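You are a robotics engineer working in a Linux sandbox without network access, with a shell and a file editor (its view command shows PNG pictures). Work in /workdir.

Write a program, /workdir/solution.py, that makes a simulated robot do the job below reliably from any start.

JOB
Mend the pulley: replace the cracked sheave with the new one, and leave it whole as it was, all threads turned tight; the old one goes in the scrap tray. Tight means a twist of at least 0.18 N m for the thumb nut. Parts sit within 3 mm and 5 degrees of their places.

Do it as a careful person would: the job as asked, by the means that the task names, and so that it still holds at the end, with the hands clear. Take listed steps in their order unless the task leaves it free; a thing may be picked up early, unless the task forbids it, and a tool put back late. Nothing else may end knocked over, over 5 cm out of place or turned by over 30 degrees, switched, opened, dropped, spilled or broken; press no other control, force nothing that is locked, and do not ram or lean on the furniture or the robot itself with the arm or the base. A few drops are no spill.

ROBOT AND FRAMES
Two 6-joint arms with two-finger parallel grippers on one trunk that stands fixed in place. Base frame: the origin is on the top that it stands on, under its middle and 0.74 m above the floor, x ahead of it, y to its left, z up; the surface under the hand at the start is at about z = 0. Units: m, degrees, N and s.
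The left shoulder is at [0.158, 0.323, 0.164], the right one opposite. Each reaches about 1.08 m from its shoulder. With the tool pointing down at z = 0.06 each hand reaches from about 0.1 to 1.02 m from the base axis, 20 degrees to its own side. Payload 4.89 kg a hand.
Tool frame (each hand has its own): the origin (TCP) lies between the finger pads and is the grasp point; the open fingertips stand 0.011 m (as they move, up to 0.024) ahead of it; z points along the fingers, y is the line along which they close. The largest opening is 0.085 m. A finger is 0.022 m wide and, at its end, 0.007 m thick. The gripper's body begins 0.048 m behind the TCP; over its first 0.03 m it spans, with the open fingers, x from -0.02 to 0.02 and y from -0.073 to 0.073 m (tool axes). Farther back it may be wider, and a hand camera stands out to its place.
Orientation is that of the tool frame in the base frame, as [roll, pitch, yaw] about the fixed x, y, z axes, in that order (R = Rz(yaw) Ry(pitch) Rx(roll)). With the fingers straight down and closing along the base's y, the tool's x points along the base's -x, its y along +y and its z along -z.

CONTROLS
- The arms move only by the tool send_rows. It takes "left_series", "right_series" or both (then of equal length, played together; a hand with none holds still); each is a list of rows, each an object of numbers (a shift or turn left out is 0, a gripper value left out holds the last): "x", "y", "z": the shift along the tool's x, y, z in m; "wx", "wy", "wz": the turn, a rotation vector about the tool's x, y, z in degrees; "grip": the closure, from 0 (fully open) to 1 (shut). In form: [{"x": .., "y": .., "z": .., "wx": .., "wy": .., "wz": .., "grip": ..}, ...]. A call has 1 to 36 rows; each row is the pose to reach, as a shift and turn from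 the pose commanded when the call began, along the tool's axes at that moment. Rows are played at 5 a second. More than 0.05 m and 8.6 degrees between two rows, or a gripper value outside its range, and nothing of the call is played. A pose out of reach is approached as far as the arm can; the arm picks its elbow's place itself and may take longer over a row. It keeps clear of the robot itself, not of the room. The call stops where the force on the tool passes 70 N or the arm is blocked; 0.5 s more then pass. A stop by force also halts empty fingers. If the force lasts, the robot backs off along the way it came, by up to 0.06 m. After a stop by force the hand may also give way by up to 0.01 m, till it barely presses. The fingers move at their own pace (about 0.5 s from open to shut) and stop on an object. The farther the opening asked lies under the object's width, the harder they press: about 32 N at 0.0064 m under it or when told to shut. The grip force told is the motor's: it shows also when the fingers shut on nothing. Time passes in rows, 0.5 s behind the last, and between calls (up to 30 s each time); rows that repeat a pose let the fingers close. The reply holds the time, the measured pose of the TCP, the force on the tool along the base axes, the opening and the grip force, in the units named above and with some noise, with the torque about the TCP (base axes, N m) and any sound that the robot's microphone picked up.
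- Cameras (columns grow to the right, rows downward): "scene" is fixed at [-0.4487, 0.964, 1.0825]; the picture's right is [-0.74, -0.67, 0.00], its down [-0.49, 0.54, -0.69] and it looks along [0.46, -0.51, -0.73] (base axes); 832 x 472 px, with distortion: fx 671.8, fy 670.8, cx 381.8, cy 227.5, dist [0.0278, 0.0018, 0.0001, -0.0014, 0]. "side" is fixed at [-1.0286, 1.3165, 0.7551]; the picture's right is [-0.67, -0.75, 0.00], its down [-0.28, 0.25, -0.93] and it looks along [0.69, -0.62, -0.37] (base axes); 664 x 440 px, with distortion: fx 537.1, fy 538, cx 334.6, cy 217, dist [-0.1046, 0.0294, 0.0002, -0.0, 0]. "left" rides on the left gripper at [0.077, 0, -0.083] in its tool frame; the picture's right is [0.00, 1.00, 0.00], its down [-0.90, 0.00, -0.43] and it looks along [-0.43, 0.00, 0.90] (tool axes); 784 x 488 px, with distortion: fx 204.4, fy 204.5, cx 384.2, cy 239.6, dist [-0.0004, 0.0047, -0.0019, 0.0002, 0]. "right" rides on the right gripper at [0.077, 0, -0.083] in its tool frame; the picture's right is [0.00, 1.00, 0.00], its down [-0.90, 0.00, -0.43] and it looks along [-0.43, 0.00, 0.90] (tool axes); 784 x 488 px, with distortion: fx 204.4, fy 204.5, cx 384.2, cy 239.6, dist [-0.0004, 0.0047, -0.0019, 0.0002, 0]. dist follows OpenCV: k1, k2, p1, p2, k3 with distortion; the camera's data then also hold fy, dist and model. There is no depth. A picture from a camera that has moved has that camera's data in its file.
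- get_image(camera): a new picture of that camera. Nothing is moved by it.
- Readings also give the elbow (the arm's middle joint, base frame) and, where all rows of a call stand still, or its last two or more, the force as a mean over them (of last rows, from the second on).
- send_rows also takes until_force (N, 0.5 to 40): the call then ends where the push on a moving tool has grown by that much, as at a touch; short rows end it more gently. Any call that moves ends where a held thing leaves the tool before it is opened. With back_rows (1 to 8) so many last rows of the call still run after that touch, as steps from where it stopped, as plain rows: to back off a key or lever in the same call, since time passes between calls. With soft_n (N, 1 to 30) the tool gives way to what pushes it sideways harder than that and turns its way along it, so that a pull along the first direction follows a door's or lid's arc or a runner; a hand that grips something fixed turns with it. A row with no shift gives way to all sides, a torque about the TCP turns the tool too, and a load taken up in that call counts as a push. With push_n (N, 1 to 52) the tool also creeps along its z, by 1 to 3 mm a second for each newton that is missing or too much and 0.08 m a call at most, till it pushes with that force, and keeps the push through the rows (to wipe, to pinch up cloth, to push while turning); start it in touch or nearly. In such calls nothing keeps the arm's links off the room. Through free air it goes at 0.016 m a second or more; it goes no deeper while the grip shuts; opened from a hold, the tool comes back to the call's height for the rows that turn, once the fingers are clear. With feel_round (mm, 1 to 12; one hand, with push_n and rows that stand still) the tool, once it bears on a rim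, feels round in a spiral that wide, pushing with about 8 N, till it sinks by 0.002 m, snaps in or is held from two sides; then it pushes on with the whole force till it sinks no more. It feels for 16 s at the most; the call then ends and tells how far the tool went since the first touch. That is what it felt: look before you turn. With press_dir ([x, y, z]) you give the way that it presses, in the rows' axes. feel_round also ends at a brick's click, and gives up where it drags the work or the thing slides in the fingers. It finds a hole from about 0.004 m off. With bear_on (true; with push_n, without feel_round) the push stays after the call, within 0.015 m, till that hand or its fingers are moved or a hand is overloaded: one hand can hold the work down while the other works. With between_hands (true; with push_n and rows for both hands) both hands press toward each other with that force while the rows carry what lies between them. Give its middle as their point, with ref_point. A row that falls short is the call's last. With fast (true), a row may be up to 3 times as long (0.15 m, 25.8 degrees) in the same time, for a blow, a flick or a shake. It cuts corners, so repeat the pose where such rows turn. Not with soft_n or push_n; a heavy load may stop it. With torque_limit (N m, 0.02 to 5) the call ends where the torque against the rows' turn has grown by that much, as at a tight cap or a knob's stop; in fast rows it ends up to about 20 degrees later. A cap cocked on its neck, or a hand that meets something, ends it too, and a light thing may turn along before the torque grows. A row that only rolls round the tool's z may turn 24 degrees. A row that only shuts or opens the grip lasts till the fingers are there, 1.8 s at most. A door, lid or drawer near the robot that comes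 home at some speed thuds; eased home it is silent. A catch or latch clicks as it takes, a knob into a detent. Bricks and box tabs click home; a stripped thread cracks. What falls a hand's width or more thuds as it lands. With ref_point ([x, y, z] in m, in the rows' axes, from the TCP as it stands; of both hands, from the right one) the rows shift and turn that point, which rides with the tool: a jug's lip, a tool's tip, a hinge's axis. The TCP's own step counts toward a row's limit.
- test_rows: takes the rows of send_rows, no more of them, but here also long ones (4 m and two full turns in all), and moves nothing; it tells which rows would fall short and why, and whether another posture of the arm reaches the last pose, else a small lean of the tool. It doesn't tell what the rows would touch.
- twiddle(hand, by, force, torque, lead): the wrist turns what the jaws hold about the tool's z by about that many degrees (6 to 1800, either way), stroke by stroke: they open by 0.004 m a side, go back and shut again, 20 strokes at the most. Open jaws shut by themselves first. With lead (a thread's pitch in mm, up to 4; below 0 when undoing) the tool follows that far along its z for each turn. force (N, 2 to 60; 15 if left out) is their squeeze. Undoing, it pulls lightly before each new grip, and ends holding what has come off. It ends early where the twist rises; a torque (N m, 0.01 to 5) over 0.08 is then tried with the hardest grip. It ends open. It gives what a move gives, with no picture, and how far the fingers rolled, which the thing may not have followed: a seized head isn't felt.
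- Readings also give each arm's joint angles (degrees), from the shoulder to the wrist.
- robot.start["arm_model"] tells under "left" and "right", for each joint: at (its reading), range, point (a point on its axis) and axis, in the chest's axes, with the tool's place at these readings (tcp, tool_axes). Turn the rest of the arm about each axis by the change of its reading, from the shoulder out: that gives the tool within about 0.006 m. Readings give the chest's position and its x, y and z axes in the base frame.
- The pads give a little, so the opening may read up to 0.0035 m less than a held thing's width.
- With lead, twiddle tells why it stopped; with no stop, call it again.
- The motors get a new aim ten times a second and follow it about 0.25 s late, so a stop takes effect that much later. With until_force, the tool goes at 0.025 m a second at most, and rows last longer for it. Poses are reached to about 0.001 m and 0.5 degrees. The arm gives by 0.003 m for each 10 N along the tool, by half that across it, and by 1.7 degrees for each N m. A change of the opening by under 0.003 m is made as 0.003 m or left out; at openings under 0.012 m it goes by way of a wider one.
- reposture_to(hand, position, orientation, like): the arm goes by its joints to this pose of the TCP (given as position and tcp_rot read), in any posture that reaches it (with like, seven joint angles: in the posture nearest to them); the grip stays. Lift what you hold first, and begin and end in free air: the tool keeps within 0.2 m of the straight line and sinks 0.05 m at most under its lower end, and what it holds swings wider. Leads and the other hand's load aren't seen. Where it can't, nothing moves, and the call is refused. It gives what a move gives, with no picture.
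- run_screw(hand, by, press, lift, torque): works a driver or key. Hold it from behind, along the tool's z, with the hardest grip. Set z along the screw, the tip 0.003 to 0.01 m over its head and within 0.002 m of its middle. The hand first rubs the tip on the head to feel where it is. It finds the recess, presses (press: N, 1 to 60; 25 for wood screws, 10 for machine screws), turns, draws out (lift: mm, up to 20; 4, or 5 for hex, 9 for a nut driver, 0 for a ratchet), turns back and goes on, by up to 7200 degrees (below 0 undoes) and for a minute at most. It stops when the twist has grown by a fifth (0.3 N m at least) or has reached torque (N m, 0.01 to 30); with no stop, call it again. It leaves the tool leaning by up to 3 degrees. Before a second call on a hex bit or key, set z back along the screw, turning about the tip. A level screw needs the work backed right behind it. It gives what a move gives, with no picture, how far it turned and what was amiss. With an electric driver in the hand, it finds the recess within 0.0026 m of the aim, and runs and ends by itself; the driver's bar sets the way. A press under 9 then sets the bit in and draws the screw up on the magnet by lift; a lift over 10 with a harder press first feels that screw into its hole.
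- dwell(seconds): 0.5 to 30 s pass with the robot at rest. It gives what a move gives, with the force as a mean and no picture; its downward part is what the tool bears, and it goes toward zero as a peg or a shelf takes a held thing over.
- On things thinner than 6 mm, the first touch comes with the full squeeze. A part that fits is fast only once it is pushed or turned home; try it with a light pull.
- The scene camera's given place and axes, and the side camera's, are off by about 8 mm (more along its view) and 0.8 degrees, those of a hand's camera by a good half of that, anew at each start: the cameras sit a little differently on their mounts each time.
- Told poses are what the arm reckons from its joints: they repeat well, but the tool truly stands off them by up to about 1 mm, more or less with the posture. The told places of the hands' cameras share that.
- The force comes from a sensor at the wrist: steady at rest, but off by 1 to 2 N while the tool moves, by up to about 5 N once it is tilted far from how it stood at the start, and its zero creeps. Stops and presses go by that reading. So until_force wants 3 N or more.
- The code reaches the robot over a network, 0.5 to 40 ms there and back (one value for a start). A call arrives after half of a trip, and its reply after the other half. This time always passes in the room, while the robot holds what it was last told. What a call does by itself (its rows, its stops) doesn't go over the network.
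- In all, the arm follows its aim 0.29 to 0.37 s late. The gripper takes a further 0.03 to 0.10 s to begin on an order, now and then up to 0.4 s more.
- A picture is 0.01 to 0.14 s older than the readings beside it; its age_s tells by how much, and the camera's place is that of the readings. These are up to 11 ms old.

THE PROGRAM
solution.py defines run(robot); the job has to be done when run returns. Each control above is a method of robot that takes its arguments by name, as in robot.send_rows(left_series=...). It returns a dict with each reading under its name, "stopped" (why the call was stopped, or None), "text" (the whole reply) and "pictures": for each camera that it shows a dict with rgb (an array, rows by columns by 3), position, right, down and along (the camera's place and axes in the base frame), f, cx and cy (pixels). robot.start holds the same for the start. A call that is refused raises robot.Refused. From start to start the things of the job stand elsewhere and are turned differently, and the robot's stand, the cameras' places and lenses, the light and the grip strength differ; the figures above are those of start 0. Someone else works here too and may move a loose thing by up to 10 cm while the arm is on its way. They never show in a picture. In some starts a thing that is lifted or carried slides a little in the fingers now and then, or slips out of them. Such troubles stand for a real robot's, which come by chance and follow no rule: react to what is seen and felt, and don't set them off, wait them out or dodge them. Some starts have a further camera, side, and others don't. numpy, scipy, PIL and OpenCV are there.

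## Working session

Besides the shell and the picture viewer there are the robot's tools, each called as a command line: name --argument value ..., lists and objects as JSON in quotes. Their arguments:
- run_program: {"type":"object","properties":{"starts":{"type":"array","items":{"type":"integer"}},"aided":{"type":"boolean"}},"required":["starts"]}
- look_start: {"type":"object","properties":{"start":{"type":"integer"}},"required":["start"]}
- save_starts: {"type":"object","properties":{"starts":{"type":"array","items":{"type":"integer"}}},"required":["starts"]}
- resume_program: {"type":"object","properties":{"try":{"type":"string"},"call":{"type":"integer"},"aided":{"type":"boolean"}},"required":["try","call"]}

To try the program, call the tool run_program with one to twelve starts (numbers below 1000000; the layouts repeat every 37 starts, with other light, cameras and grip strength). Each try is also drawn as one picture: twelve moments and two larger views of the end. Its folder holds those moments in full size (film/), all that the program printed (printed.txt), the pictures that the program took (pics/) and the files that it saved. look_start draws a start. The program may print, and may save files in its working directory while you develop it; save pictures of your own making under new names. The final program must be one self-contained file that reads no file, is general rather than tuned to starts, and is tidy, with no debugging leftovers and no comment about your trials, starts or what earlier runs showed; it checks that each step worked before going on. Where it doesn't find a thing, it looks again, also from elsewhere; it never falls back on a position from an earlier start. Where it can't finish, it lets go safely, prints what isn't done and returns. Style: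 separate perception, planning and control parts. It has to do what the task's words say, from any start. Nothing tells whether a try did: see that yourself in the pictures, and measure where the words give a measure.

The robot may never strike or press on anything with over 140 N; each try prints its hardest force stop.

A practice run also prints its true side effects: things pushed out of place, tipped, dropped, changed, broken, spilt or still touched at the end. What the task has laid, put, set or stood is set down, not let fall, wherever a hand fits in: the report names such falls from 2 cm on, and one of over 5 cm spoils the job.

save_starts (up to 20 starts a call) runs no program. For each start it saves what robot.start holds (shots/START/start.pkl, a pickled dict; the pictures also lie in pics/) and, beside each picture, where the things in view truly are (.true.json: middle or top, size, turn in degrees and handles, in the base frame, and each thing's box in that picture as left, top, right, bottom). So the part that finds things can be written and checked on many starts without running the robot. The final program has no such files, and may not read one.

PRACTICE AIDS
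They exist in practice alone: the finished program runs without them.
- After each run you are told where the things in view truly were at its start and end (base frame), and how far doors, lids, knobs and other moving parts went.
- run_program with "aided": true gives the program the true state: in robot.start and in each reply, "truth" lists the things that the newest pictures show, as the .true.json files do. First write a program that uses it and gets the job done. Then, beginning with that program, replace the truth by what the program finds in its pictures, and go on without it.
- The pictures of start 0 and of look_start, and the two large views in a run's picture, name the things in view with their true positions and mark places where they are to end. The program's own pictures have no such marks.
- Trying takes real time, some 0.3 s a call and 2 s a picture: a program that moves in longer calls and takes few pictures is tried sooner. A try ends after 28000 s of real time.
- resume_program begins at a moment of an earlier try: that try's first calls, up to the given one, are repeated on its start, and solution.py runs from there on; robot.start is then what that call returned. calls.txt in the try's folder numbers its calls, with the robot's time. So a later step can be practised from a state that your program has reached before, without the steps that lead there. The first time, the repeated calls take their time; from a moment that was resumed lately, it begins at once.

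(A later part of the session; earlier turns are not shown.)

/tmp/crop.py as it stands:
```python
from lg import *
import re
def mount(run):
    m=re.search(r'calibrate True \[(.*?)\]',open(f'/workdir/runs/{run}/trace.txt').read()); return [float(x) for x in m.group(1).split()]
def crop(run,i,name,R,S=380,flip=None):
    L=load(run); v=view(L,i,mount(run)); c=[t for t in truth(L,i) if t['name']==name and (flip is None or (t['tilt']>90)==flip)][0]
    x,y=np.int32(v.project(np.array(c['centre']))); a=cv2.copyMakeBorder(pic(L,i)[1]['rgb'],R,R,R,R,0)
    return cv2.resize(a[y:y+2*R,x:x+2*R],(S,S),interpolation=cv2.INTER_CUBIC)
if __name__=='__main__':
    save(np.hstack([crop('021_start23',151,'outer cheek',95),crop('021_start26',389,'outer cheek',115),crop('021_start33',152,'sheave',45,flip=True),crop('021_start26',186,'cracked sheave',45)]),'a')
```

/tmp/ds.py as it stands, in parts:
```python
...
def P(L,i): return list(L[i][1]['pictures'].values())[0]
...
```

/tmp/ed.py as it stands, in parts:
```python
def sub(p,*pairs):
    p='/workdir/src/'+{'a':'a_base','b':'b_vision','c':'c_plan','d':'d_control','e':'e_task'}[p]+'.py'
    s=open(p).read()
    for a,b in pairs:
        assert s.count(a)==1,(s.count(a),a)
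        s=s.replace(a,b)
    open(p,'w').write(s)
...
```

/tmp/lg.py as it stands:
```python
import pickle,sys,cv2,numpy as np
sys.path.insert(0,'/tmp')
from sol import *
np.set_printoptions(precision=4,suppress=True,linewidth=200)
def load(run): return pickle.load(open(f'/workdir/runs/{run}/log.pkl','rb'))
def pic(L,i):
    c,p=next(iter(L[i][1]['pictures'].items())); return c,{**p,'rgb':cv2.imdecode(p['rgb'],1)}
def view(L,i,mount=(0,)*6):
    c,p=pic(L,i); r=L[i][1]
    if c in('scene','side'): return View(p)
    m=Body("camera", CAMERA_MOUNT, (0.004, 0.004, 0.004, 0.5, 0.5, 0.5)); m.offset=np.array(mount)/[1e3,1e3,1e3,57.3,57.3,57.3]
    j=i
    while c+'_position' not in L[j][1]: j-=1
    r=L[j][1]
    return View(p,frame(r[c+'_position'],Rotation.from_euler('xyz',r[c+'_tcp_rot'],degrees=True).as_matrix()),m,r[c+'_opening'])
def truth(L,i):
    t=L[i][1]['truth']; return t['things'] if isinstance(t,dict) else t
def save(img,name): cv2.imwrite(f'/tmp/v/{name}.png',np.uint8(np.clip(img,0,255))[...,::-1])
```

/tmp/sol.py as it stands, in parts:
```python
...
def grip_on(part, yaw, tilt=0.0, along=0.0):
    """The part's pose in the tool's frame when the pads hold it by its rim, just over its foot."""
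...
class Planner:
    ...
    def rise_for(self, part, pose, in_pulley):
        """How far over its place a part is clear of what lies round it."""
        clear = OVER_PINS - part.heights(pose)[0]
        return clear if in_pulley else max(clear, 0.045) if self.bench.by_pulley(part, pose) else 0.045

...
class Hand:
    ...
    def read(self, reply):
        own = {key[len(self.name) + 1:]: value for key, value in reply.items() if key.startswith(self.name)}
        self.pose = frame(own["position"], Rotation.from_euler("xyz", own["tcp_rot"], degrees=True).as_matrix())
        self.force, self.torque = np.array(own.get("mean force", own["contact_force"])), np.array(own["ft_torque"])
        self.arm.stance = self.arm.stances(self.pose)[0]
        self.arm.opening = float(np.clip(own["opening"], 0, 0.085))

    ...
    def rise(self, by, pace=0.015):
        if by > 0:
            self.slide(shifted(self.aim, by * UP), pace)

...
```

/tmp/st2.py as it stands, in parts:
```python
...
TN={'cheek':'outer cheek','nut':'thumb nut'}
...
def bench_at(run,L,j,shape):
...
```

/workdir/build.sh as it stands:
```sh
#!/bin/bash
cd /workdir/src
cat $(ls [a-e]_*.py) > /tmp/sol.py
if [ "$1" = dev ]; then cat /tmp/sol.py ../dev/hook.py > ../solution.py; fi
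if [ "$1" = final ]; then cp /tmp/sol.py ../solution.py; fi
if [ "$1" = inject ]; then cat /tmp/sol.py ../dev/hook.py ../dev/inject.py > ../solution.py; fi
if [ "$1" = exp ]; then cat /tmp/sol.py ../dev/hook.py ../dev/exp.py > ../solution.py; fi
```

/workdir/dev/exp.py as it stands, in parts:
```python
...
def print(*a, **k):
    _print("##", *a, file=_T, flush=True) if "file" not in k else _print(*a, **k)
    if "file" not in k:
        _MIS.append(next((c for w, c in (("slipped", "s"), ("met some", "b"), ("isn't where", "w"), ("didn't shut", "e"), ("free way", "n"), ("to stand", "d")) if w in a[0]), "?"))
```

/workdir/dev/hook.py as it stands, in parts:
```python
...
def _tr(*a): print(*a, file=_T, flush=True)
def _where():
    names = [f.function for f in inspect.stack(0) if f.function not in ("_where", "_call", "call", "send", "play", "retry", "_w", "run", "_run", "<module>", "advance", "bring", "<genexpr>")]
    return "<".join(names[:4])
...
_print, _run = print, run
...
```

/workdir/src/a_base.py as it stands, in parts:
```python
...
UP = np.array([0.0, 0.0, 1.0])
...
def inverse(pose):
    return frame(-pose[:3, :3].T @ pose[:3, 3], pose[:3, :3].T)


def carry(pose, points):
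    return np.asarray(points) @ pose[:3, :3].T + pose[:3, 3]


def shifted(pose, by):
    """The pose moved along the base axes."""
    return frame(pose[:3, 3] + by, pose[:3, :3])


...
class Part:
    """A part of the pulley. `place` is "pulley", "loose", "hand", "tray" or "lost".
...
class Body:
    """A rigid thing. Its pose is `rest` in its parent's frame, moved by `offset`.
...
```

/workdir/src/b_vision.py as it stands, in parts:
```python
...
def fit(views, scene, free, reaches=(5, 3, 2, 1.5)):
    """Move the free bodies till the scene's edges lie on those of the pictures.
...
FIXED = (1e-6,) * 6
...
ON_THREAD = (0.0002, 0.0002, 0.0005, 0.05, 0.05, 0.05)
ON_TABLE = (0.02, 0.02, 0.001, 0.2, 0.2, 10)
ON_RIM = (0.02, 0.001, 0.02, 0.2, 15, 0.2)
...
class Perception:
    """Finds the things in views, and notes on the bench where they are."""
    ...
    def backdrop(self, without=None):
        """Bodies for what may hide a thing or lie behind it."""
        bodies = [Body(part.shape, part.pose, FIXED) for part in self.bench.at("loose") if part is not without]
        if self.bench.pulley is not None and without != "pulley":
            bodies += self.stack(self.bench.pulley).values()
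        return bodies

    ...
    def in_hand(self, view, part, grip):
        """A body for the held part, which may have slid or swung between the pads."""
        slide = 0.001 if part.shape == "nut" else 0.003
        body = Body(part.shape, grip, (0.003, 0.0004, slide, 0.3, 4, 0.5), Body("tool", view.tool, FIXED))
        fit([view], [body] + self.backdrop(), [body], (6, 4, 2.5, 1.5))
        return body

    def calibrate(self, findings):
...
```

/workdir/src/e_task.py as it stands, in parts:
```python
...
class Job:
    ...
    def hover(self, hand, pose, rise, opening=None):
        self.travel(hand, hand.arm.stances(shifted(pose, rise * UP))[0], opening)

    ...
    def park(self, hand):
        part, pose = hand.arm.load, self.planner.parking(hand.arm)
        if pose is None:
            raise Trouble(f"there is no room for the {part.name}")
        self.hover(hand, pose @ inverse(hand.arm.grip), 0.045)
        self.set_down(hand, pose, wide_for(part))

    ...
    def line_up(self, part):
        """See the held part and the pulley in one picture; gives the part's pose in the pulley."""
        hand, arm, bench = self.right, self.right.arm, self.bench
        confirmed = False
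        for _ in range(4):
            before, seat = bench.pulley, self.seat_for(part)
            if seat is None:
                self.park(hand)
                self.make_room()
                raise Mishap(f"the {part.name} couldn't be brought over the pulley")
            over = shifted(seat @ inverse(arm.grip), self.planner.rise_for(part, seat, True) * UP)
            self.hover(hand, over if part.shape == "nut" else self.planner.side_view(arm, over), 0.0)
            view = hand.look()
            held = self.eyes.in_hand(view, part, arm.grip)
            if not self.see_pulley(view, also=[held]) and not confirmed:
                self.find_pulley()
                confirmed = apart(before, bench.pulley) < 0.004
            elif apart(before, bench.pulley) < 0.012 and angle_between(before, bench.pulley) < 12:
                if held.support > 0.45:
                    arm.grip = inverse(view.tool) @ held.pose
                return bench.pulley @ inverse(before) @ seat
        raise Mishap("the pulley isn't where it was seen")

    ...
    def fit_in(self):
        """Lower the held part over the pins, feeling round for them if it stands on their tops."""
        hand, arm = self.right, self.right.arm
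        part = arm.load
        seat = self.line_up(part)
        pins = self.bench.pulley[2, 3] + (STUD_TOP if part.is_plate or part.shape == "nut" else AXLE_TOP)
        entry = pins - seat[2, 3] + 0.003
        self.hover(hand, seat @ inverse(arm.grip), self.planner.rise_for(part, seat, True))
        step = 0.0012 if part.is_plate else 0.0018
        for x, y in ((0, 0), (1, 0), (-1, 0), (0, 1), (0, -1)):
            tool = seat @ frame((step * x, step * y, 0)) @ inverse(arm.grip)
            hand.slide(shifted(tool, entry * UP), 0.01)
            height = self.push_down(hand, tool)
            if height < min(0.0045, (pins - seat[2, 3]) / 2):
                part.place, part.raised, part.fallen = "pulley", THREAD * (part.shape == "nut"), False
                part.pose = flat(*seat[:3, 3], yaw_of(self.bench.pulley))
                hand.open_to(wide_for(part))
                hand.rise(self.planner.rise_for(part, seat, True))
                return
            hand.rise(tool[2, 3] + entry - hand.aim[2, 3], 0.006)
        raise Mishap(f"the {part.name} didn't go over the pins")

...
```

View /tmp/v/last.png

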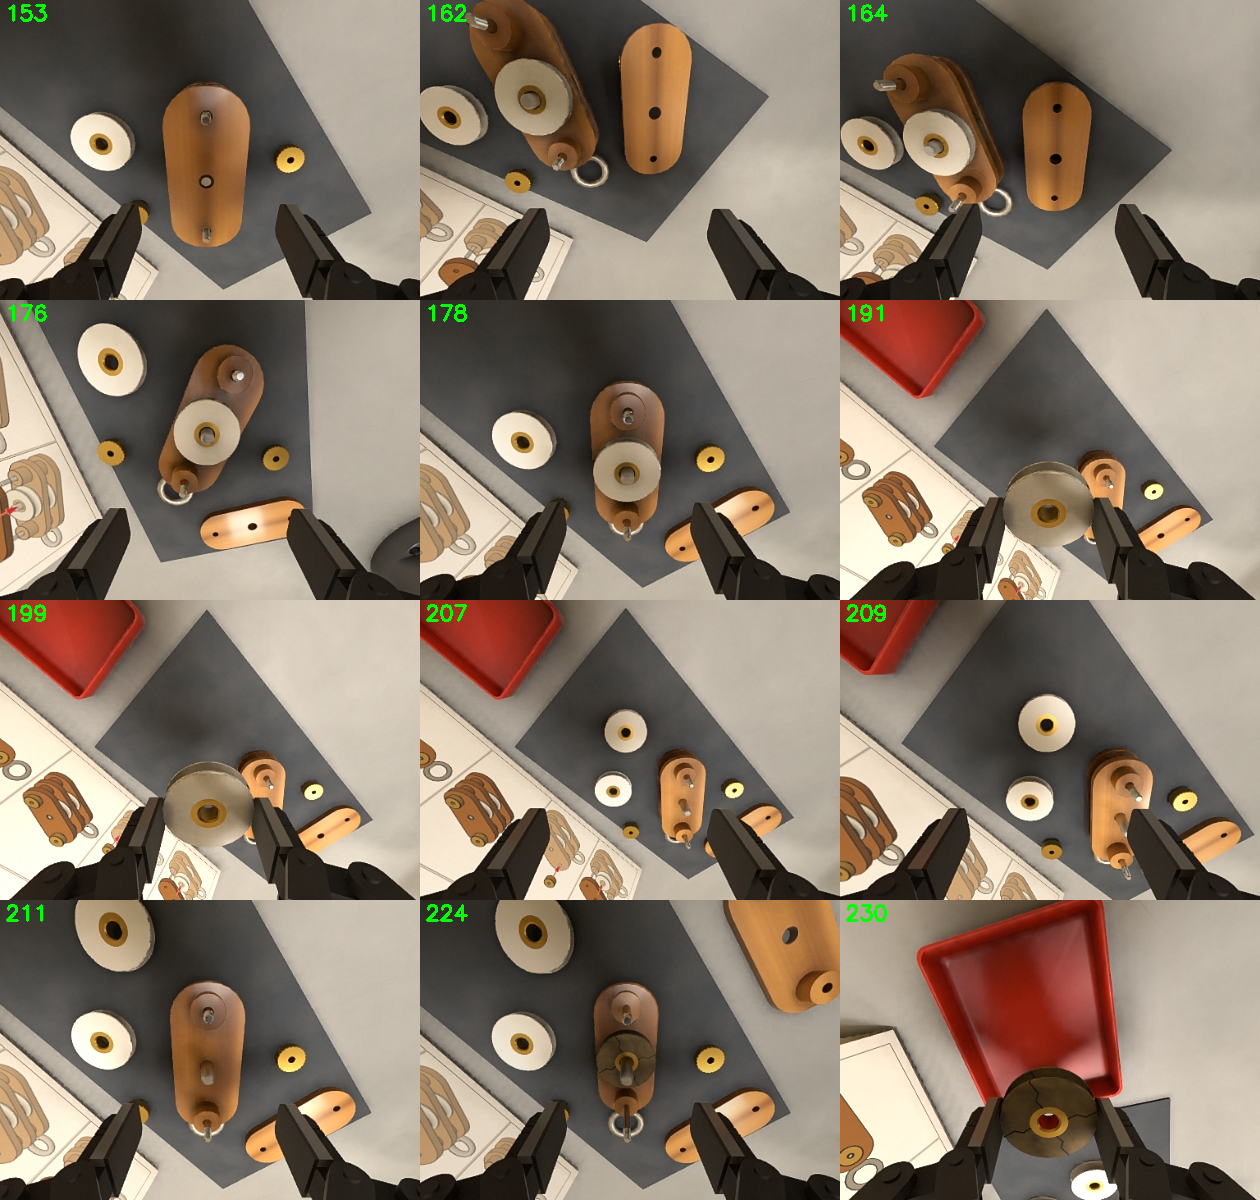

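```bash
cd /workdir; python3 - <<'E'
import glob,re,numpy as np,collections
R=collections.defaultdict(list)
for f in sorted(glob.glob('runs/*/trace.txt')):
    run=f.split('/')[1]
    for l in open(f):
        m=re.match(r'\s+in_hand (\w+) ([\d.]+)/(\d+)(.*?)\[(.*)\]',l)
        if m: R[m[1]].append((run,float(m[2]),int(m[3]),m[4],*[float(x) for x in m[5].split()]))
for k,v in R.items():
    a=np.array([x[4:] for x in v]); s=np.array([x[1] for x in v])
    print(k,len(v),'support pct',np.percentile(s,[1,5,50]),'\n  mean',a.mean(0).round(2),'sd',a.std(0).round(2),'p95',np.percentile(abs(a),95,axis=0).round(1))
    for x in v:
        if int(x[0][:3])>=8 and (x[1]<0.55 or abs(x[4])>2.5 or abs(x[6])>2.5): print('    ',x)
E
grep -l "didn't come to stand\|didn't go over" runs/*/printed.txt | tr '\n' ' '; cat dev/inject.py
```

```text
sheav 154 support pct [0.4153 0.47   0.67  ] 
  mean [-0.39 -0.07  0.2   0.02 -0.52  0.  ] sd [0.88 0.3  1.01 0.1  1.51 0.  ] p95 [2.  0.6 2.1 0.2 3.2 0. ]
     ('010_start10', 0.47, 149, ' e(-0.1 0.5 -0.1) ', 0.0, -0.0, 0.0, -0.0, -2.0, -0.0)
     ('017_start15', 0.46, 148, ' e(0.2 -1.3 -0.3) ', -0.5, -0.3, -0.4, 0.2, 2.9, 0.0)
     ('017_start15', 0.49, 153, ' e(0.4 0.0 0.6) ', -0.4, 0.1, 0.6, -0.0, -1.8, 0.0)
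     ('017_start17', 0.42, 154, ' e(-0.1 -0.4 -1.0) ', -0.4, -0.1, -1.7, 0.1, 0.8, 0.0)
     ('017_start17', 0.44, 155, ' e(0.8 -0.7 -0.0) ', 0.8, 0.2, -2.3, -0.1, -0.6, 0.0)
     ('018_start16', 0.47, 153, ' e(0.6 -0.2 -0.1 tilt1) ', 0.7, -0.1, -1.0, 0.1, -1.9, 0.0)
     ('018_start22', 0.53, 147, ' e(0.8 -0.3 -0.8 tilt1) ', -0.3, -0.2, -0.7, 0.0, -1.7, 0.0)
     ('018_start3', 0.52, 150, ' e(-0.0 0.0 -0.3) ', 0.0, -0.2, -2.0, 0.1, -1.5, -0.0)
     ('018_start32', 0.49, 138, ' e(0.6 0.9 -0.1) ', 0.7, -0.3, -0.8, 0.2, -2.7, -0.0)
     ('020_start25', 0.51, 148, ' e(0.2 -0.7 1.5) ', -1.0, -0.1, 0.9, -0.0, -0.9, 0.0)
     ('020_start25', 0.5, 149, ' e(-0.3 -1.0 0.9) ', -0.8, -0.1, 1.4, 0.0, -1.2, 0.0)
     ('020_start30', 0.88, 152, ' e(0.2 -1.8 2.1) ', -3.0, -0.0, 2.1, 0.1, 2.0, 0.0)
     ('020_start41', 0.46, 159, ' e(-0.1 -0.1 -0.3) ', -0.5, -0.6, -0.6, 0.3, 2.2, 0.0)
     ('020_start45', 0.54, 171, ' e(-0.7 -0.9 1.1) ', -1.0, -0.1, 0.8, -0.0, -2.1, 0.0)
     ('021_start23', 0.52, 157, ' e(1.3 -0.7 -0.1) ', 0.4, -0.6, 0.1, 0.3, -2.6, -0.0)
     ('021_start23', 0.53, 160, ' e(0.9 -0.3 0.2) ', -0.3, -0.2, 0.7, 0.1, -2.5, -0.0)
     ('021_start26', 0.54, 159, ' e(-0.8 0.2 -0.2) ', -0.5, 0.3, 0.3, -0.1, -3.2, 0.0)
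     ('023_start17', 0.41, 152, ' e(0.3 -0.6 -1.1 tilt1) ', -0.3, 0.0, -2.2, 0.0, -0.8, -0.0)
     ('023_start17', 0.44, 153, ' e(0.8 -0.2 -1.4) ', 0.9, 0.2, -2.8, -0.1, 0.6, -0.0)
     ('026_start42', 0.41, 154, ' e(0.6 0.9 -1.3) ', 1.1, -0.4, -1.2, 0.2, -3.9, -0.0)
     ('027_start22', 0.54, 149, ' e(0.3 0.4 -0.5) ', -0.2, -0.0, -0.7, 0.0, -1.8, 0.0)
     ('027_start8', 0.54, 160, ' e(0.1 0.9 -0.5) ', -0.4, -0.3, -0.0, 0.1, 3.7, 0.0)
     ('031_start10', 0.51, 150, ' e(-0.8 0.9 -0.8) ', 0.6, 0.1, -0.7, -0.0, -2.1, -0.0)
     ('031_start16', 0.51, 151, ' e(-0.5 -0.8 -0.1) ', 0.5, -0.2, -0.5, 0.1, -1.2, 0.0)
     ('031_start25', 0.48, 149, ' e(0.8 -0.1 -2.1) ', -1.0, 0.2, -1.0, -0.1, 1.8, -0.0)
     ('031_start25', 0.53, 150, ' e(0.2 -0.6 -0.3 tilt1) ', 0.1, -0.3, -0.3, 0.1, -1.5, -0.0)
     ('031_start30', 0.8, 152, ' e(-0.0 -1.4 2.3) ', -2.3, 0.1, 3.1, 0.1, 1.8, 0.0)
     ('032_start26', 0.48, 165, ' e(-0.9 -0.6 0.5) ', 0.3, 0.1, 0.4, -0.1, -2.7, 0.0)
     ('032_start33', 0.47, 144, ' e(0.6 -0.2 -1.1) ', 0.1, -0.4, -1.7, 0.2, -0.9, -0.0)
     ('032_start33', 0.57, 136, ' e(0.6 -0.4 0.3) ', -0.3, -0.3, -3.4, 0.2, 0.5, -0.0)
     ('032_start33', 0.5, 149, ' e(-0.0 0.2 -1.1) ', 0.6, 0.2, -0.5, -0.1, -2.6, 0.0)
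middl 75 support pct [0.62  0.684 0.83 ] 
  mean [ 0.1   0.04 -0.5   0.02 -0.06  0.01] sd [0.45 0.2  0.51 0.14 0.29 0.18] p95 [0.9 0.4 1.4 0.4 0.5 0.3]
cheek 70 support pct [0.7007 0.7745 0.85  ] 
  mean [ 0.08  0.01 -0.81 -0.   -0.14  0.01] sd [0.48 0.2  0.68 0.08 0.31 0.18] p95 [1.  0.4 1.6 0.1 0.6 0.4]
     ('032_start0', 0.91, 191, ' e(0.7 0.5 -0.6 0.2) ', -0.1, 0.0, -4.3, -0.0, -0.2, 0.1)
nut 165 support pct [0.6728 0.71   0.89  ] 
  mean [-0.04 -0.02 -0.13  0.01  0.71  0.  ] sd [0.37 0.14 0.42 0.04 1.59 0.  ] p95 [0.7 0.3 1.  0.1 3.1 0. ]
runs/018_start13/printed.txt runs/018_start16/printed.txt runs/021_start26/printed.txt runs/027_start30/printed.txt runs/030_start26/printed.txt runs/031_start31/printed.txt runs/032_start33/printed.txt runs/035_start447/printed.txt 

# ---- dev fault injection: let go of a carried part now and then (not in the final file) ----
import random as _random
_R = _random.Random(int(abs(time.time()) * 1000) % 100000); _DROP = {"rows": None, "job": None, "count": {}}
_take = Job.take
def _take2(self, part):
    n = _DROP["count"].get(part.name, 0)
    _DROP.update(job=self, rows=_R.randint(4, 13) if _R.random() < _P and n < 3 else None)
    _take(self, part)
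Job.take = _take2
_getattr = _Robot.__getattr__
def _getattr2(s, name):
    f = _getattr(s, name)
    if name != "send_rows": return f
    def call(**k):
        h = "left" if "left_series" in k else "right"
        arm = _DROP["job"] and getattr(_DROP["job"], h).arm
        if not arm or arm.load is None or _DROP["rows"] is None: return f(**k)
        if "until_force" in k:
            _DROP["rows"] = None; return f(**k)
        rows = k[h + "_series"]
        if _DROP["rows"] > len(rows):
            _DROP["rows"] -= len(rows); return f(**k)
        rows = rows[:_DROP["rows"]]; rows[-1]["grip"] = 1 - (arm.load.width + 0.012) / 0.085
        k[h + "_series"] = rows; _DROP["rows"] = None
        _DROP["count"][arm.load.name] = _DROP["count"].get(arm.load.name, 0) + 1
        rep = dict(f(**k)); rep["stopped"] = "injected"
        return rep
    return call
_Robot.__getattr__ = _getattr2
_P = 0.45
```

```bash
cd /workdir; cat > solution.py <<'E'
import pickle
def run(robot):
    r = robot.get_image(camera="right")
    t = r["truth"]; t = t["things"] if isinstance(t, dict) else t
    s = robot.start
    print(s["right_position"], s["right_tcp_rot"], s["right_opening"])
    print([x for x in t if x["name"] == "sheave"])
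    pickle.dump((s, r), open("held.pkl", "wb"))
E
sed -n 146,158p runs/035_start447/calls.txt
```

```text
146 302.9 s get_image
147 303.9 s send_rows
148 307.6 s send_rows
149 309.4 s send_rows
150 311.6 s send_rows
151 313.1 s send_rows
152 314.1 s send_rows
153 317.0 s send_rows
154 317.9 s send_rows
155 318.7 s send_rows
156 319.6 s send_rows
157 321.6 s send_rows
158 321.6 s get_image
```

resume_program --try "035_start447" --call 153 --aided true

```text
start 447: the program ran to its end; ended at 317 s after 1 calls; force stops 0; side effects: ab sheave1 is still touched; picture: runs/036_start447/film.png
truly, at the start (base frame, m): pulley shell middle [0.323, 0.181, 0.037], turned -130.0 degrees; sheave middle [0.248, 0.43, 0.007], turned -39.0 degrees; middle plate middle [0.309, 0.165, 0.039], turned -130.0 degrees; sheave middle [0.309, 0.165, 0.043], turned -130.0 degrees; outer cheek middle [0.309, 0.165, 0.055], turned -130.0 degrees; thumb nut middle [0.339, 0.2, 0.066], turned -130.0 degrees; thumb nut middle [0.28, 0.13, 0.066], turned -130.0 degrees; cracked sheave middle [0.309, 0.165, 0.019], turned -130.0 degrees; scrap top [0.317, -0.14, 0.004], turned -90.0 degrees; leaflet middle [0.541, 0.036, 0.133], turned -95.0 degrees; scrap tray middle [0.317, -0.14, 0.015], turned -90.0 degrees
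truly, at the end (base frame, m): pulley shell middle [0.323, 0.181, 0.037], turned -129.0 degrees; sheave middle [0.373, 0.096, 0.01], turned -39.0 degrees; middle plate middle [0.31, 0.165, 0.039], turned -129.0 degrees; sheave middle [0.3, 0.048, 0.01], turned -129.0 degrees; outer cheek middle [0.288, 0.3, 0.008], turned -179.0 degrees; thumb nut middle [0.409, 0.169, 0.01], turned -170.0 degrees; thumb nut middle [0.252, 0.216, 0.01], turned -141.0 degrees; cracked sheave middle [0.31, 0.165, 0.019], turned -129.0 degrees; scrap top [0.317, -0.14, 0.004], turned -90.0 degrees; scrap tray middle [0.317, -0.14, 0.015], turned -90.0 degrees; leaflet middle [0.541, 0.036, 0.133], turned -95.0 degrees
[0.2998, 0.048, 0.0336] [180.0, 0.1, -129.3] 0.052
[{'name': 'sheave', 'centre': [0.373, 0.096, 0.01], 'size': [0.052, 0.052, 0.014], 'yaw': -39.0, 'tilt': 0, 'foot_top_z': [0.003, 0.017]}, {'name': 'sheave', 'centre': [0.3, 0.048, 0.01], 'size': [0.052, 0.052, 0.014], 'yaw': -129.0, 'tilt': 0, 'foot_top_z': [0.003, 0.017]}]
```

```bash
cd /workdir; ./build.sh final; cd /tmp; grep -n "def mount" -A8 crop.py; cat > ih0.py <<'E'
from st2 import *
import glob,os,zlib
out=[]
for f in sorted(glob.glob('/workdir/runs/*/trace.txt')):
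    run=f.split('/')[-2]
    if int(run[:3])<17 or not os.path.exists(f'/workdir/runs/{run}/log.pkl'): continue
    n=0; items=[]; cal=None
    for l in open(f):
        m=re.match(r'(\d+) ',l)
        if m: n=int(m[1])
        m=re.match(r'\s+calibrate True \[(.*)\]',l)
        if m and cal is None: cal=[float(x) for x in m[1].split()]
        m=re.match(r'\s+in_hand (\w+) ',l)
        if m and m[1] in('sheav','nut') or m and np.random.rand()<.3: items.append((n,m[1]))
    if not items: continue
    L=load(run)
    for n,k in items:
        shape={'sheav':'sheave','middl':'middle plate'}.get(k,k)
        v=view(L,n,cal)
        T=truth(L,n)
        c=[t for t in T if t['name']==TN.get(shape,shape)]
        if not c: continue
        t=min(c,key=lambda t:np.linalg.norm(np.array(t['centre'])-v.tool[:3,3]))
        import st2
        old=st2.truth; st2.truth=lambda L,j:[x for x in T if x is not t and 'tilt' in x and 'foot_top_z' in x]
        try: b,_,_=bench_at(run,L,n,'none')
        except Exception as e: print(run,n,e); continue
        finally: st2.truth=old
        mask=np.zeros(v.image.shape[:2],bool); mask[120:420,230:540]=True
        v.image=np.float16(v.image*mask[...,None])
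        out.append((run,n,shape,b,v,t))
open('/tmp/ih.z','wb').write(zlib.compress(pickle.dumps(out),1)); print(len(out))
E
time python3 ih0.py | tail -3
```

```text
3:def mount(run):
4-    m=re.search(r'calibrate True \[(.*?)\]',open(f'/workdir/runs/{run}/trace.txt').read()); return [float(x) for x in m.group(1).split()]
5-def crop(run,i,name,R,S=380,flip=None):
6-    L=load(run); v=view(L,i,mount(run)); c=[t for t in truth(L,i) if t['name']==name and (flip is None or (t['tilt']>90)==flip)][0]
7-    x,y=np.int32(v.project(np.array(c['centre']))); a=cv2.copyMakeBorder(pic(L,i)[1]['rgb'],R,R,R,R,0)
8-    return cv2.resize(a[y:y+2*R,x:x+2*R],(S,S),interpolation=cv2.INTER_CUBIC)
9-if __name__=='__main__':
10-    save(np.hstack([crop('021_start23',151,'outer cheek',95),crop('021_start26',389,'outer cheek',115),crop('021_start33',152,'sheave',45,flip=True),crop('021_start26',186,'cracked sheave',45)]),'a')
359
real	0m14.553s
user	0m11.977s
sys	0m2.533s
```

```bash
cd /tmp; cat > ih1.py <<'E'
from lg import *
import zlib,collections
D=pickle.loads(zlib.decompress(open('/tmp/ih.z','rb').read()))
half=int(sys.argv[1])
def one(P,v,part,grip,down,play,reaches):
    start=shifted(grip,down*UP)
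    body=Body(part.shape,start,play,Body('tool',v.tool,FIXED))
    fit([v],[body]+P.backdrop(),[body],reaches)
    return body
R=[]
for k,(run,n,shape,b,v,t) in enumerate(D):
    if k%2!=half: continue
    v.image=np.float32(v.image)
    part=Part('x',shape,0,0); P=Perception(b); g=grip_on(part,0)
    row={}
    for name,play in (('old',(0.003,0.0004,0.001 if shape=='nut' else 0.003,0.3,4,0.5)),('tight',(0.0004,0.0004,0.003,0.3,4,0.5)),('tighter',(0.0002,0.0004,0.003,0.3,2,0.5))):
        for d in (-12,-8,-4,0,4,8,12):
            body=one(P,v,part,g,d/1000,play,(6,4,2.5,1.5))
            mid=carry(body.pose,(0,0,part.height/2))
            e=(mid-t['centre'])@v.tool[:3,:3]*1000
            row[name,d]=(body.support,body.seen,*e,*( (inverse(v.tool)@body.pose)[:3,3]-g[:3,3])*1000)
    R.append((run,n,shape,row))
pickle.dump(R,open(f'/tmp/ih{half}.pkl','wb'))
E
(python3 ih1.py 0 & python3 ih1.py 1; wait); cat > ih2.py <<'E'
from lg import *
R=pickle.load(open('/tmp/ih0.pkl','rb'))+pickle.load(open('/tmp/ih1.pkl','rb'))
np.set_printoptions(precision=2)
for shape in ('sheave','nut','cheek','middle plate'):
    rows=[r[3] for r in R if r[2]==shape]; print(shape,len(rows))
    for name in ('old','tight','tighter'):
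        a=np.array([r[name,0] for r in rows])
        print(' ',name,'err sd',a[:,2:5].std(0),'mean',a[:,2:5].mean(0),'max',abs(a[:,2:5]).max(0),'support',np.percentile(a[:,0],[0,5,50]))
        for d in (-12,-8,-4,4,8,12):
            c=np.array([r[name,d] for r in rows]); same=np.abs(c[:,5:]-a[:,5:]).max(1)<1.2
            print('     from',d,'same %.2f'%same.mean(),'| else support',np.percentile(c[~same,0],[50,95,100]) if (~same).any() else '', 'beats',np.sum(~same&(c[:,0]>a[:,0])),np.sum(~same&(c[:,0]>a[:,0]+.1)))
E
python3 ih2.py
```

```text
sheave 150
  old err sd [0.73 0.42 0.74] mean [ 1.02  0.01 -0.57] max [2.68 1.03 2.31] support [0.41 0.5  0.69]
     from -12 same 0.00 | else support [0.11 0.19 0.29] beats 0 0
     from -8 same 0.32 | else support [0.4  0.65 0.73] beats 7 0
     from -4 same 0.92 | else support [0.41 0.61 0.62] beats 1 0
     from 4 same 0.99 | else support [0.41 0.41 0.41] beats 0 0
     from 8 same 0.73 | else support [0.58 0.79 0.83] beats 15 0
     from 12 same 0.03 | else support [0.27 0.78 0.91] beats 10 0
  tight err sd [0.6  0.42 0.54] mean [0.24 0.01 0.3 ] max [1.72 0.99 1.65] support [0.41 0.5  0.66]
     from -12 same 0.00 | else support [0.11 0.19 0.29] beats 0 0
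     from -8 same 0.47 | else support [0.42 0.64 0.73] beats 2 0
     from -4 same 0.95 | else support [0.42 0.53 0.58] beats 1 0
     from 4 same 0.99 | else support [0.38 0.38 0.38] beats 0 0
     from 8 same 0.77 | else support [0.4  0.47 0.48] beats 0 0
     from 12 same 0.02 | else support [0.26 0.44 0.48] beats 0 0
  tighter err sd [0.62 0.42 0.58] mean [0.16 0.01 0.4 ] max [1.84 0.98 1.83] support [0.41 0.5  0.66]
     from -12 same 0.00 | else support [0.1  0.18 0.57] beats 0 0
     from -8 same 0.55 | else support [0.41 0.67 0.73] beats 3 0
     from -4 same 0.95 | else support [0.4  0.5  0.54] beats 0 0
     from 4 same 0.99 | else support [0.38 0.38 0.38] beats 0 0
     from 8 same 0.85 | else support [0.28 0.46 0.47] beats 0 0
     from 12 same 0.03 | else support [0.23 0.34 0.47] beats 0 0
nut 162
  old err sd [0.75 0.37 0.63] mean [ 0.88 -0.03 -0.35] max [3.63 1.06 1.85] support [0.6  0.69 0.88]
     from -12 same 0.00 | else support [0.09 0.2  0.44] beats 0 0
     from -8 same 0.00 | else support [0.59 0.98 1.  ] beats 13 1
     from -4 same 0.00 | else support [0.87 1.   1.  ] beats 57 0
     from 4 same 0.00 | else support [0.87 1.   1.  ] beats 44 0
     from 8 same 0.00 | else support [0.7  0.95 1.  ] beats 4 0
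     from 12 same 0.00 | else support [0.1  0.22 0.61] beats 0 0
  tight err sd [0.61 0.37 0.64] mean [ 0.82 -0.03 -0.29] max [2.72 1.07 2.39] support [0.6  0.69 0.89]
     from -12 same 0.00 | else support [0.09 0.21 0.5 ] beats 0 0
     from -8 same 0.56 | else support [0.09 0.13 0.8 ] beats 0 0
     from -4 same 0.99 | else support [0.34 0.34 0.34] beats 0 0
     from 4 same 1.00 | else support  beats 0 0
     from 8 same 0.71 | else support [0.09 0.24 0.36] beats 0 0
     from 12 same 0.01 | else support [0.09 0.19 0.33] beats 0 0
  tighter err sd [0.61 0.37 0.64] mean [ 0.78 -0.02 -0.2 ] max [2.7  1.07 2.05] support [0.6  0.71 0.89]
     from -12 same 0.00 | else support [0.09 0.16 0.23] beats 0 0
     from -8 same 0.56 | else support [0.09 0.12 0.17] beats 0 0
     from -4 same 1.00 | else support  beats 0 0
     from 4 same 1.00 | else support  beats 0 0
     from 8 same 0.70 | else support [0.1  0.24 0.32] beats 0 0
     from 12 same 0.01 | else support [0.09 0.19 0.33] beats 0 0
cheek 28
  old err sd [0.58 0.42 0.48] mean [-0.32  0.17  0.71] max [1.72 1.47 1.81] support [0.77 0.79 0.86]
     from -12 same 0.18 | else support [0.4  0.55 0.56] beats 0 0
     from -8 same 0.39 | else support [0.43 0.5  0.52] beats 0 0
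     from -4 same 1.00 | else support  beats 0 0
     from 4 same 1.00 | else support  beats 0 0
     from 8 same 1.00 | else support  beats 0 0
     from 12 same 1.00 | else support  beats 0 0
  tight err sd [0.52 0.42 0.44] mean [-0.32  0.18  0.71] max [1.47 1.48 1.8 ] support [0.77 0.78 0.86]
     from -12 same 0.21 | else support [0.4  0.5  0.57] beats 0 0
     from -8 same 0.39 | else support [0.43 0.51 0.53] beats 0 0
     from -4 same 1.00 | else support  beats 0 0
     from 4 same 1.00 | else support  beats 0 0
     from 8 same 1.00 | else support  beats 0 0
     from 12 same 1.00 | else support  beats 0 0
  tighter err sd [0.54 0.42 0.5 ] mean [-0.32  0.19  0.68] max [1.46 1.48 1.78] support [0.77 0.77 0.84]
     from -12 same 0.25 | else support [0.38 0.5  0.51] beats 0 0
     from -8 same 0.43 | else support [0.42 0.52 0.56] beats 0 0
     from -4 same 1.00 | else support  beats 0 0
     from 4 same 1.00 | else support  beats 0 0
     from 8 same 1.00 | else support  beats 0 0
     from 12 same 1.00 | else support  beats 0 0
middle plate 19
  old err sd [0.41 0.43 0.31] mean [-0.39  0.15  1.05] max [1.12 1.02 1.49] support [0.61 0.66 0.83]
     from -12 same 0.37 | else support [0.34 0.48 0.5 ] beats 0 0
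     from -8 same 0.89 | else support [0.43 0.45 0.46] beats 0 0
     from -4 same 1.00 | else support  beats 0 0
     from 4 same 1.00 | else support  beats 0 0
     from 8 same 0.95 | else support [0.41 0.41 0.41] beats 0 0
     from 12 same 0.74 | else support [0.43 0.47 0.48] beats 0 0
  tight err sd [0.41 0.43 0.4 ] mean [-0.35  0.15  1.  ] max [1.13 1.02 1.66] support [0.61 0.61 0.83]
     from -12 same 0.32 | else support [0.33 0.5  0.51] beats 0 0
     from -8 same 0.89 | else support [0.42 0.45 0.45] beats 0 0
     from -4 same 1.00 | else support  beats 0 0
     from 4 same 1.00 | else support  beats 0 0
     from 8 same 1.00 | else support  beats 0 0
     from 12 same 0.79 | else support [0.41 0.46 0.46] beats 0 0
  tighter err sd [0.45 0.43 0.51] mean [-0.28  0.15  0.93] max [1.15 1.03 1.83] support [0.59 0.6  0.82]
     from -12 same 0.42 | else support [0.31 0.4  0.46] beats 0 0
     from -8 same 0.89 | else support [0.45 0.49 0.5 ] beats 0 0
     from -4 same 1.00 | else support  beats 0 0
     from 4 same 1.00 | else support  beats 0 0
     from 8 same 1.00 | else support  beats 0 0
     from 12 same 0.89 | else support [0.41 0.45 0.45] beats 0 0
```

```bash
cd /tmp; cat > e38.py <<'E'
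from ed import *
sub('b',('''        slide = 0.001 if part.shape == "nut" else 0.003
        body = Body(part.shape, grip, (0.003, 0.0004, slide, 0.3, 4, 0.5), Body("tool", view.tool, FIXED))
        fit([view], [body] + self.backdrop(), [body], (6, 4, 2.5, 1.5))
        return body
''','''        tool, bodies = Body("tool", view.tool, FIXED), {}
        for slide in (0.0, 0.004, 0.008):
            body = bodies[slide] = Body(part.shape, shifted(grip, slide * UP), IN_PADS, tool)
            fit([view], [body] + self.backdrop(), [body], (6, 4, 2.5, 1.5))
        return bodies[max(bodies, key=lambda slide: bodies[slide].support - 5 * slide)]
'''),
('''ON_TABLE = (0.02,''','''IN_PADS = (0.0005, 0.0004, 0.003, 0.3, 4, 0.5)
ON_TABLE = (0.02,'''))
sub('e',("if held.support > 0.45:","if held.support > 0.35:"),
('''        """Lower the held part over the pins, feeling round for them if it stands on their tops."""
''','''        """Lower the held part over the pins, feeling round for them if it stands on their tops.

        If it doesn't go over them, it is set down to be taken afresh.
        """
'''),
('''        entry = pins - seat[2, 3] + 0.003
        self.hover(hand, seat @ inverse(arm.grip), self.planner.rise_for(part, seat, True))
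''','''        entry, rise = pins - seat[2, 3] + 0.003, self.planner.rise_for(part, seat, True)
        self.hover(hand, seat @ inverse(arm.grip), rise)
'''),
('''            if height < min(0.0045, (pins - seat[2, 3]) / 2):
''','''            if height < min(part.height - 0.0045, 0.0045 if part.is_plate else (pins - seat[2, 3]) / 2):
'''.replace("min(part.height - 0.0045, 0.0045 if part.is_plate else (pins - seat[2, 3]) / 2)","(0.0045 if part.is_plate else min(0.012, (pins - seat[2, 3]) / 2))")),
('''                hand.rise(self.planner.rise_for(part, seat, True))
                return
            hand.rise(tool[2, 3] + entry - hand.aim[2, 3], 0.006)
''','''                hand.rise(rise)
                return
            hand.rise(tool[2, 3] + entry - hand.aim[2, 3], 0.006)
        hand.rise(rise - entry)
        self.park(hand)
'''))
E
python3 e38.py; cd /workdir; cat > dev/exp.py <<'E'


# ---- dev experiment: parts that sit lower in the fingers than the model thinks ----
import random as _random
_R = _random.Random(int(abs(time.time()) * 1000) % 100000)
_come_down, _take, _S = Job.come_down, Job.take, {"on": False, "n": {}}
def _take2(self, part):
    _S["on"] = not (part.shape == "nut" and part.place == "pulley") and _S["n"].get(part.name, 0) < 2
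    try: _take(self, part)
    finally: _S["on"] = False
def _come_down2(self, hand, part, pose):
    if _S["on"] and _where().startswith("_come_down2<take"):
        s = _R.uniform(*((.002, .0055) if part.is_plate else (.003, .009) if part.shape == "nut" else (.004, .0105)))
        _S["n"][part.name] = _S["n"].get(part.name, 0) + 1
        _print(part.name[:7], "%.1f" % (s * 1000), end="; "); _tr("## shallow", part.name, round(s * 1000, 1))
        pose = shifted(pose, s * UP)
    _come_down(self, hand, part, pose)
Job.take, Job.come_down = _take2, _come_down2
E
./build.sh exp; python3 /tmp/mock.py 3 9; grep -n "def fit_in" -A32 src/e_task.py
cat > /tmp/ih3.py <<'E'
from lg import *
import zlib
D=pickle.loads(zlib.decompress(open('/tmp/ih.z','rb').read()))
rng=np.random.default_rng(0); R={}
for k,(run,n,shape,b,v,t) in enumerate(D):
    v.image=np.float32(v.image)
    part=Part('x',shape,0,0); P=Perception(b); g=grip_on(part,0)
    for s in (0,rng.uniform(.003,.011)):
        body=P.in_hand(v,part,shifted(g,-s*UP))
        R.setdefault((shape,s>0),[]).append((body.support,*(carry(body.pose,(0,0,part.height/2))-t['centre'])@v.tool[:3,:3]*1000))
np.set_printoptions(precision=2)
for k,a in R.items():
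    a=np.array(a); print(k,'min support %.2f'%a[:,0].min(),'mean',a[:,1:].mean(0),'sd',a[:,1:].std(0),'max',abs(a[:,1:]).max(0),'n>2.5',(abs(a[:,1:]).max(1)>2.5).sum())
E
cd /tmp; python3 ih3.py
```

```text
3 ok calls 344 rows 2148 pics 34 cpu 6 | r:new(35) 9, r:fir 8, r:sec 10, r:out 15, r:upp 14, r:mid 20 
9 ok calls 331 rows 2062 pics 33 cpu 6 | r:fir 8, r:sec 8, r:out 14, r:upp 10, r:mid 19 
484:    def fit_in(self):
485-        """Lower the held part over the pins, feeling round for them if it stands on their tops.
486-
487-        If it doesn't go over them, it is set down to be taken afresh.
488-        """
489-        hand, arm = self.right, self.right.arm
490-        part = arm.load
491-        seat = self.line_up(part)
492-        pins = self.bench.pulley[2, 3] + (STUD_TOP if part.is_plate or part.shape == "nut" else AXLE_TOP)
493-        entry, rise = pins - seat[2, 3] + 0.003, self.planner.rise_for(part, seat, True)
494-        self.hover(hand, seat @ inverse(arm.grip), rise)
495-        step = 0.0012 if part.is_plate else 0.0018
496-        for x, y in ((0, 0), (1, 0), (-1, 0), (0, 1), (0, -1)):
497-            tool = seat @ frame((step * x, step * y, 0)) @ inverse(arm.grip)
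498-            hand.slide(shifted(tool, entry * UP), 0.01)
499-            height = self.push_down(hand, tool)
500-            if height < (0.0045 if part.is_plate else min(0.012, (pins - seat[2, 3]) / 2)):
501-                part.place, part.raised, part.fallen = "pulley", THREAD * (part.shape == "nut"), False
502-                part.pose = flat(*seat[:3, 3], yaw_of(self.bench.pulley))
503-                hand.open_to(wide_for(part))
504-                hand.rise(rise)
505-                return
506-            hand.rise(tool[2, 3] + entry - hand.aim[2, 3], 0.006)
507-        hand.rise(rise - entry)
508-        self.park(hand)
509-        raise Mishap(f"the {part.name} didn't go over the pins")
510-
511-    # ---- Moving the pulley -----------------------------------------------------------
512-
513-    def top_plate(self):
514-        plates = [part for part in self.bench.at("pulley") if part.is_plate]
515-        return max(plates, key=lambda part: part.seat[2, 3], default=Part("base plate", "shell", 0, 0))
516-
('sheave', False) min support 0.44 mean [0.29 0.01 0.26] sd [0.59 0.42 0.54] max [1.79 1.   2.04] n>2.5 0
('sheave', True) min support 0.41 mean [0.4  0.01 0.01] sd [0.6  0.42 0.81] max [2.   1.   5.78] n>2.5 2
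('nut', False) min support 0.60 mean [ 0.8  -0.03 -0.24] sd [0.61 0.37 0.62] max [2.73 1.07 1.95] n>2.5 1
('nut', True) min support 0.33 mean [ 0.97 -0.03 -0.54] sd [0.64 0.37 0.64] max [3.96 1.07 3.09] n>2.5 1
('middle plate', False) min support 0.61 mean [-0.36  0.15  1.01] sd [0.4  0.43 0.37] max [1.13 1.02 1.6 ] n>2.5 0
('middle plate', True) min support 0.62 mean [-0.31  0.16  0.93] sd [0.41 0.43 0.36] max [1.1  1.03 1.43] n>2.5 0
('cheek', False) min support 0.77 mean [-0.32  0.18  0.71] sd [0.53 0.42 0.45] max [1.54 1.48 1.81] n>2.5 0
('cheek', True) min support 0.77 mean [-0.27  0.18  0.64] sd [0.55 0.42 0.46] max [1.48 1.48 1.77] n>2.5 0
```

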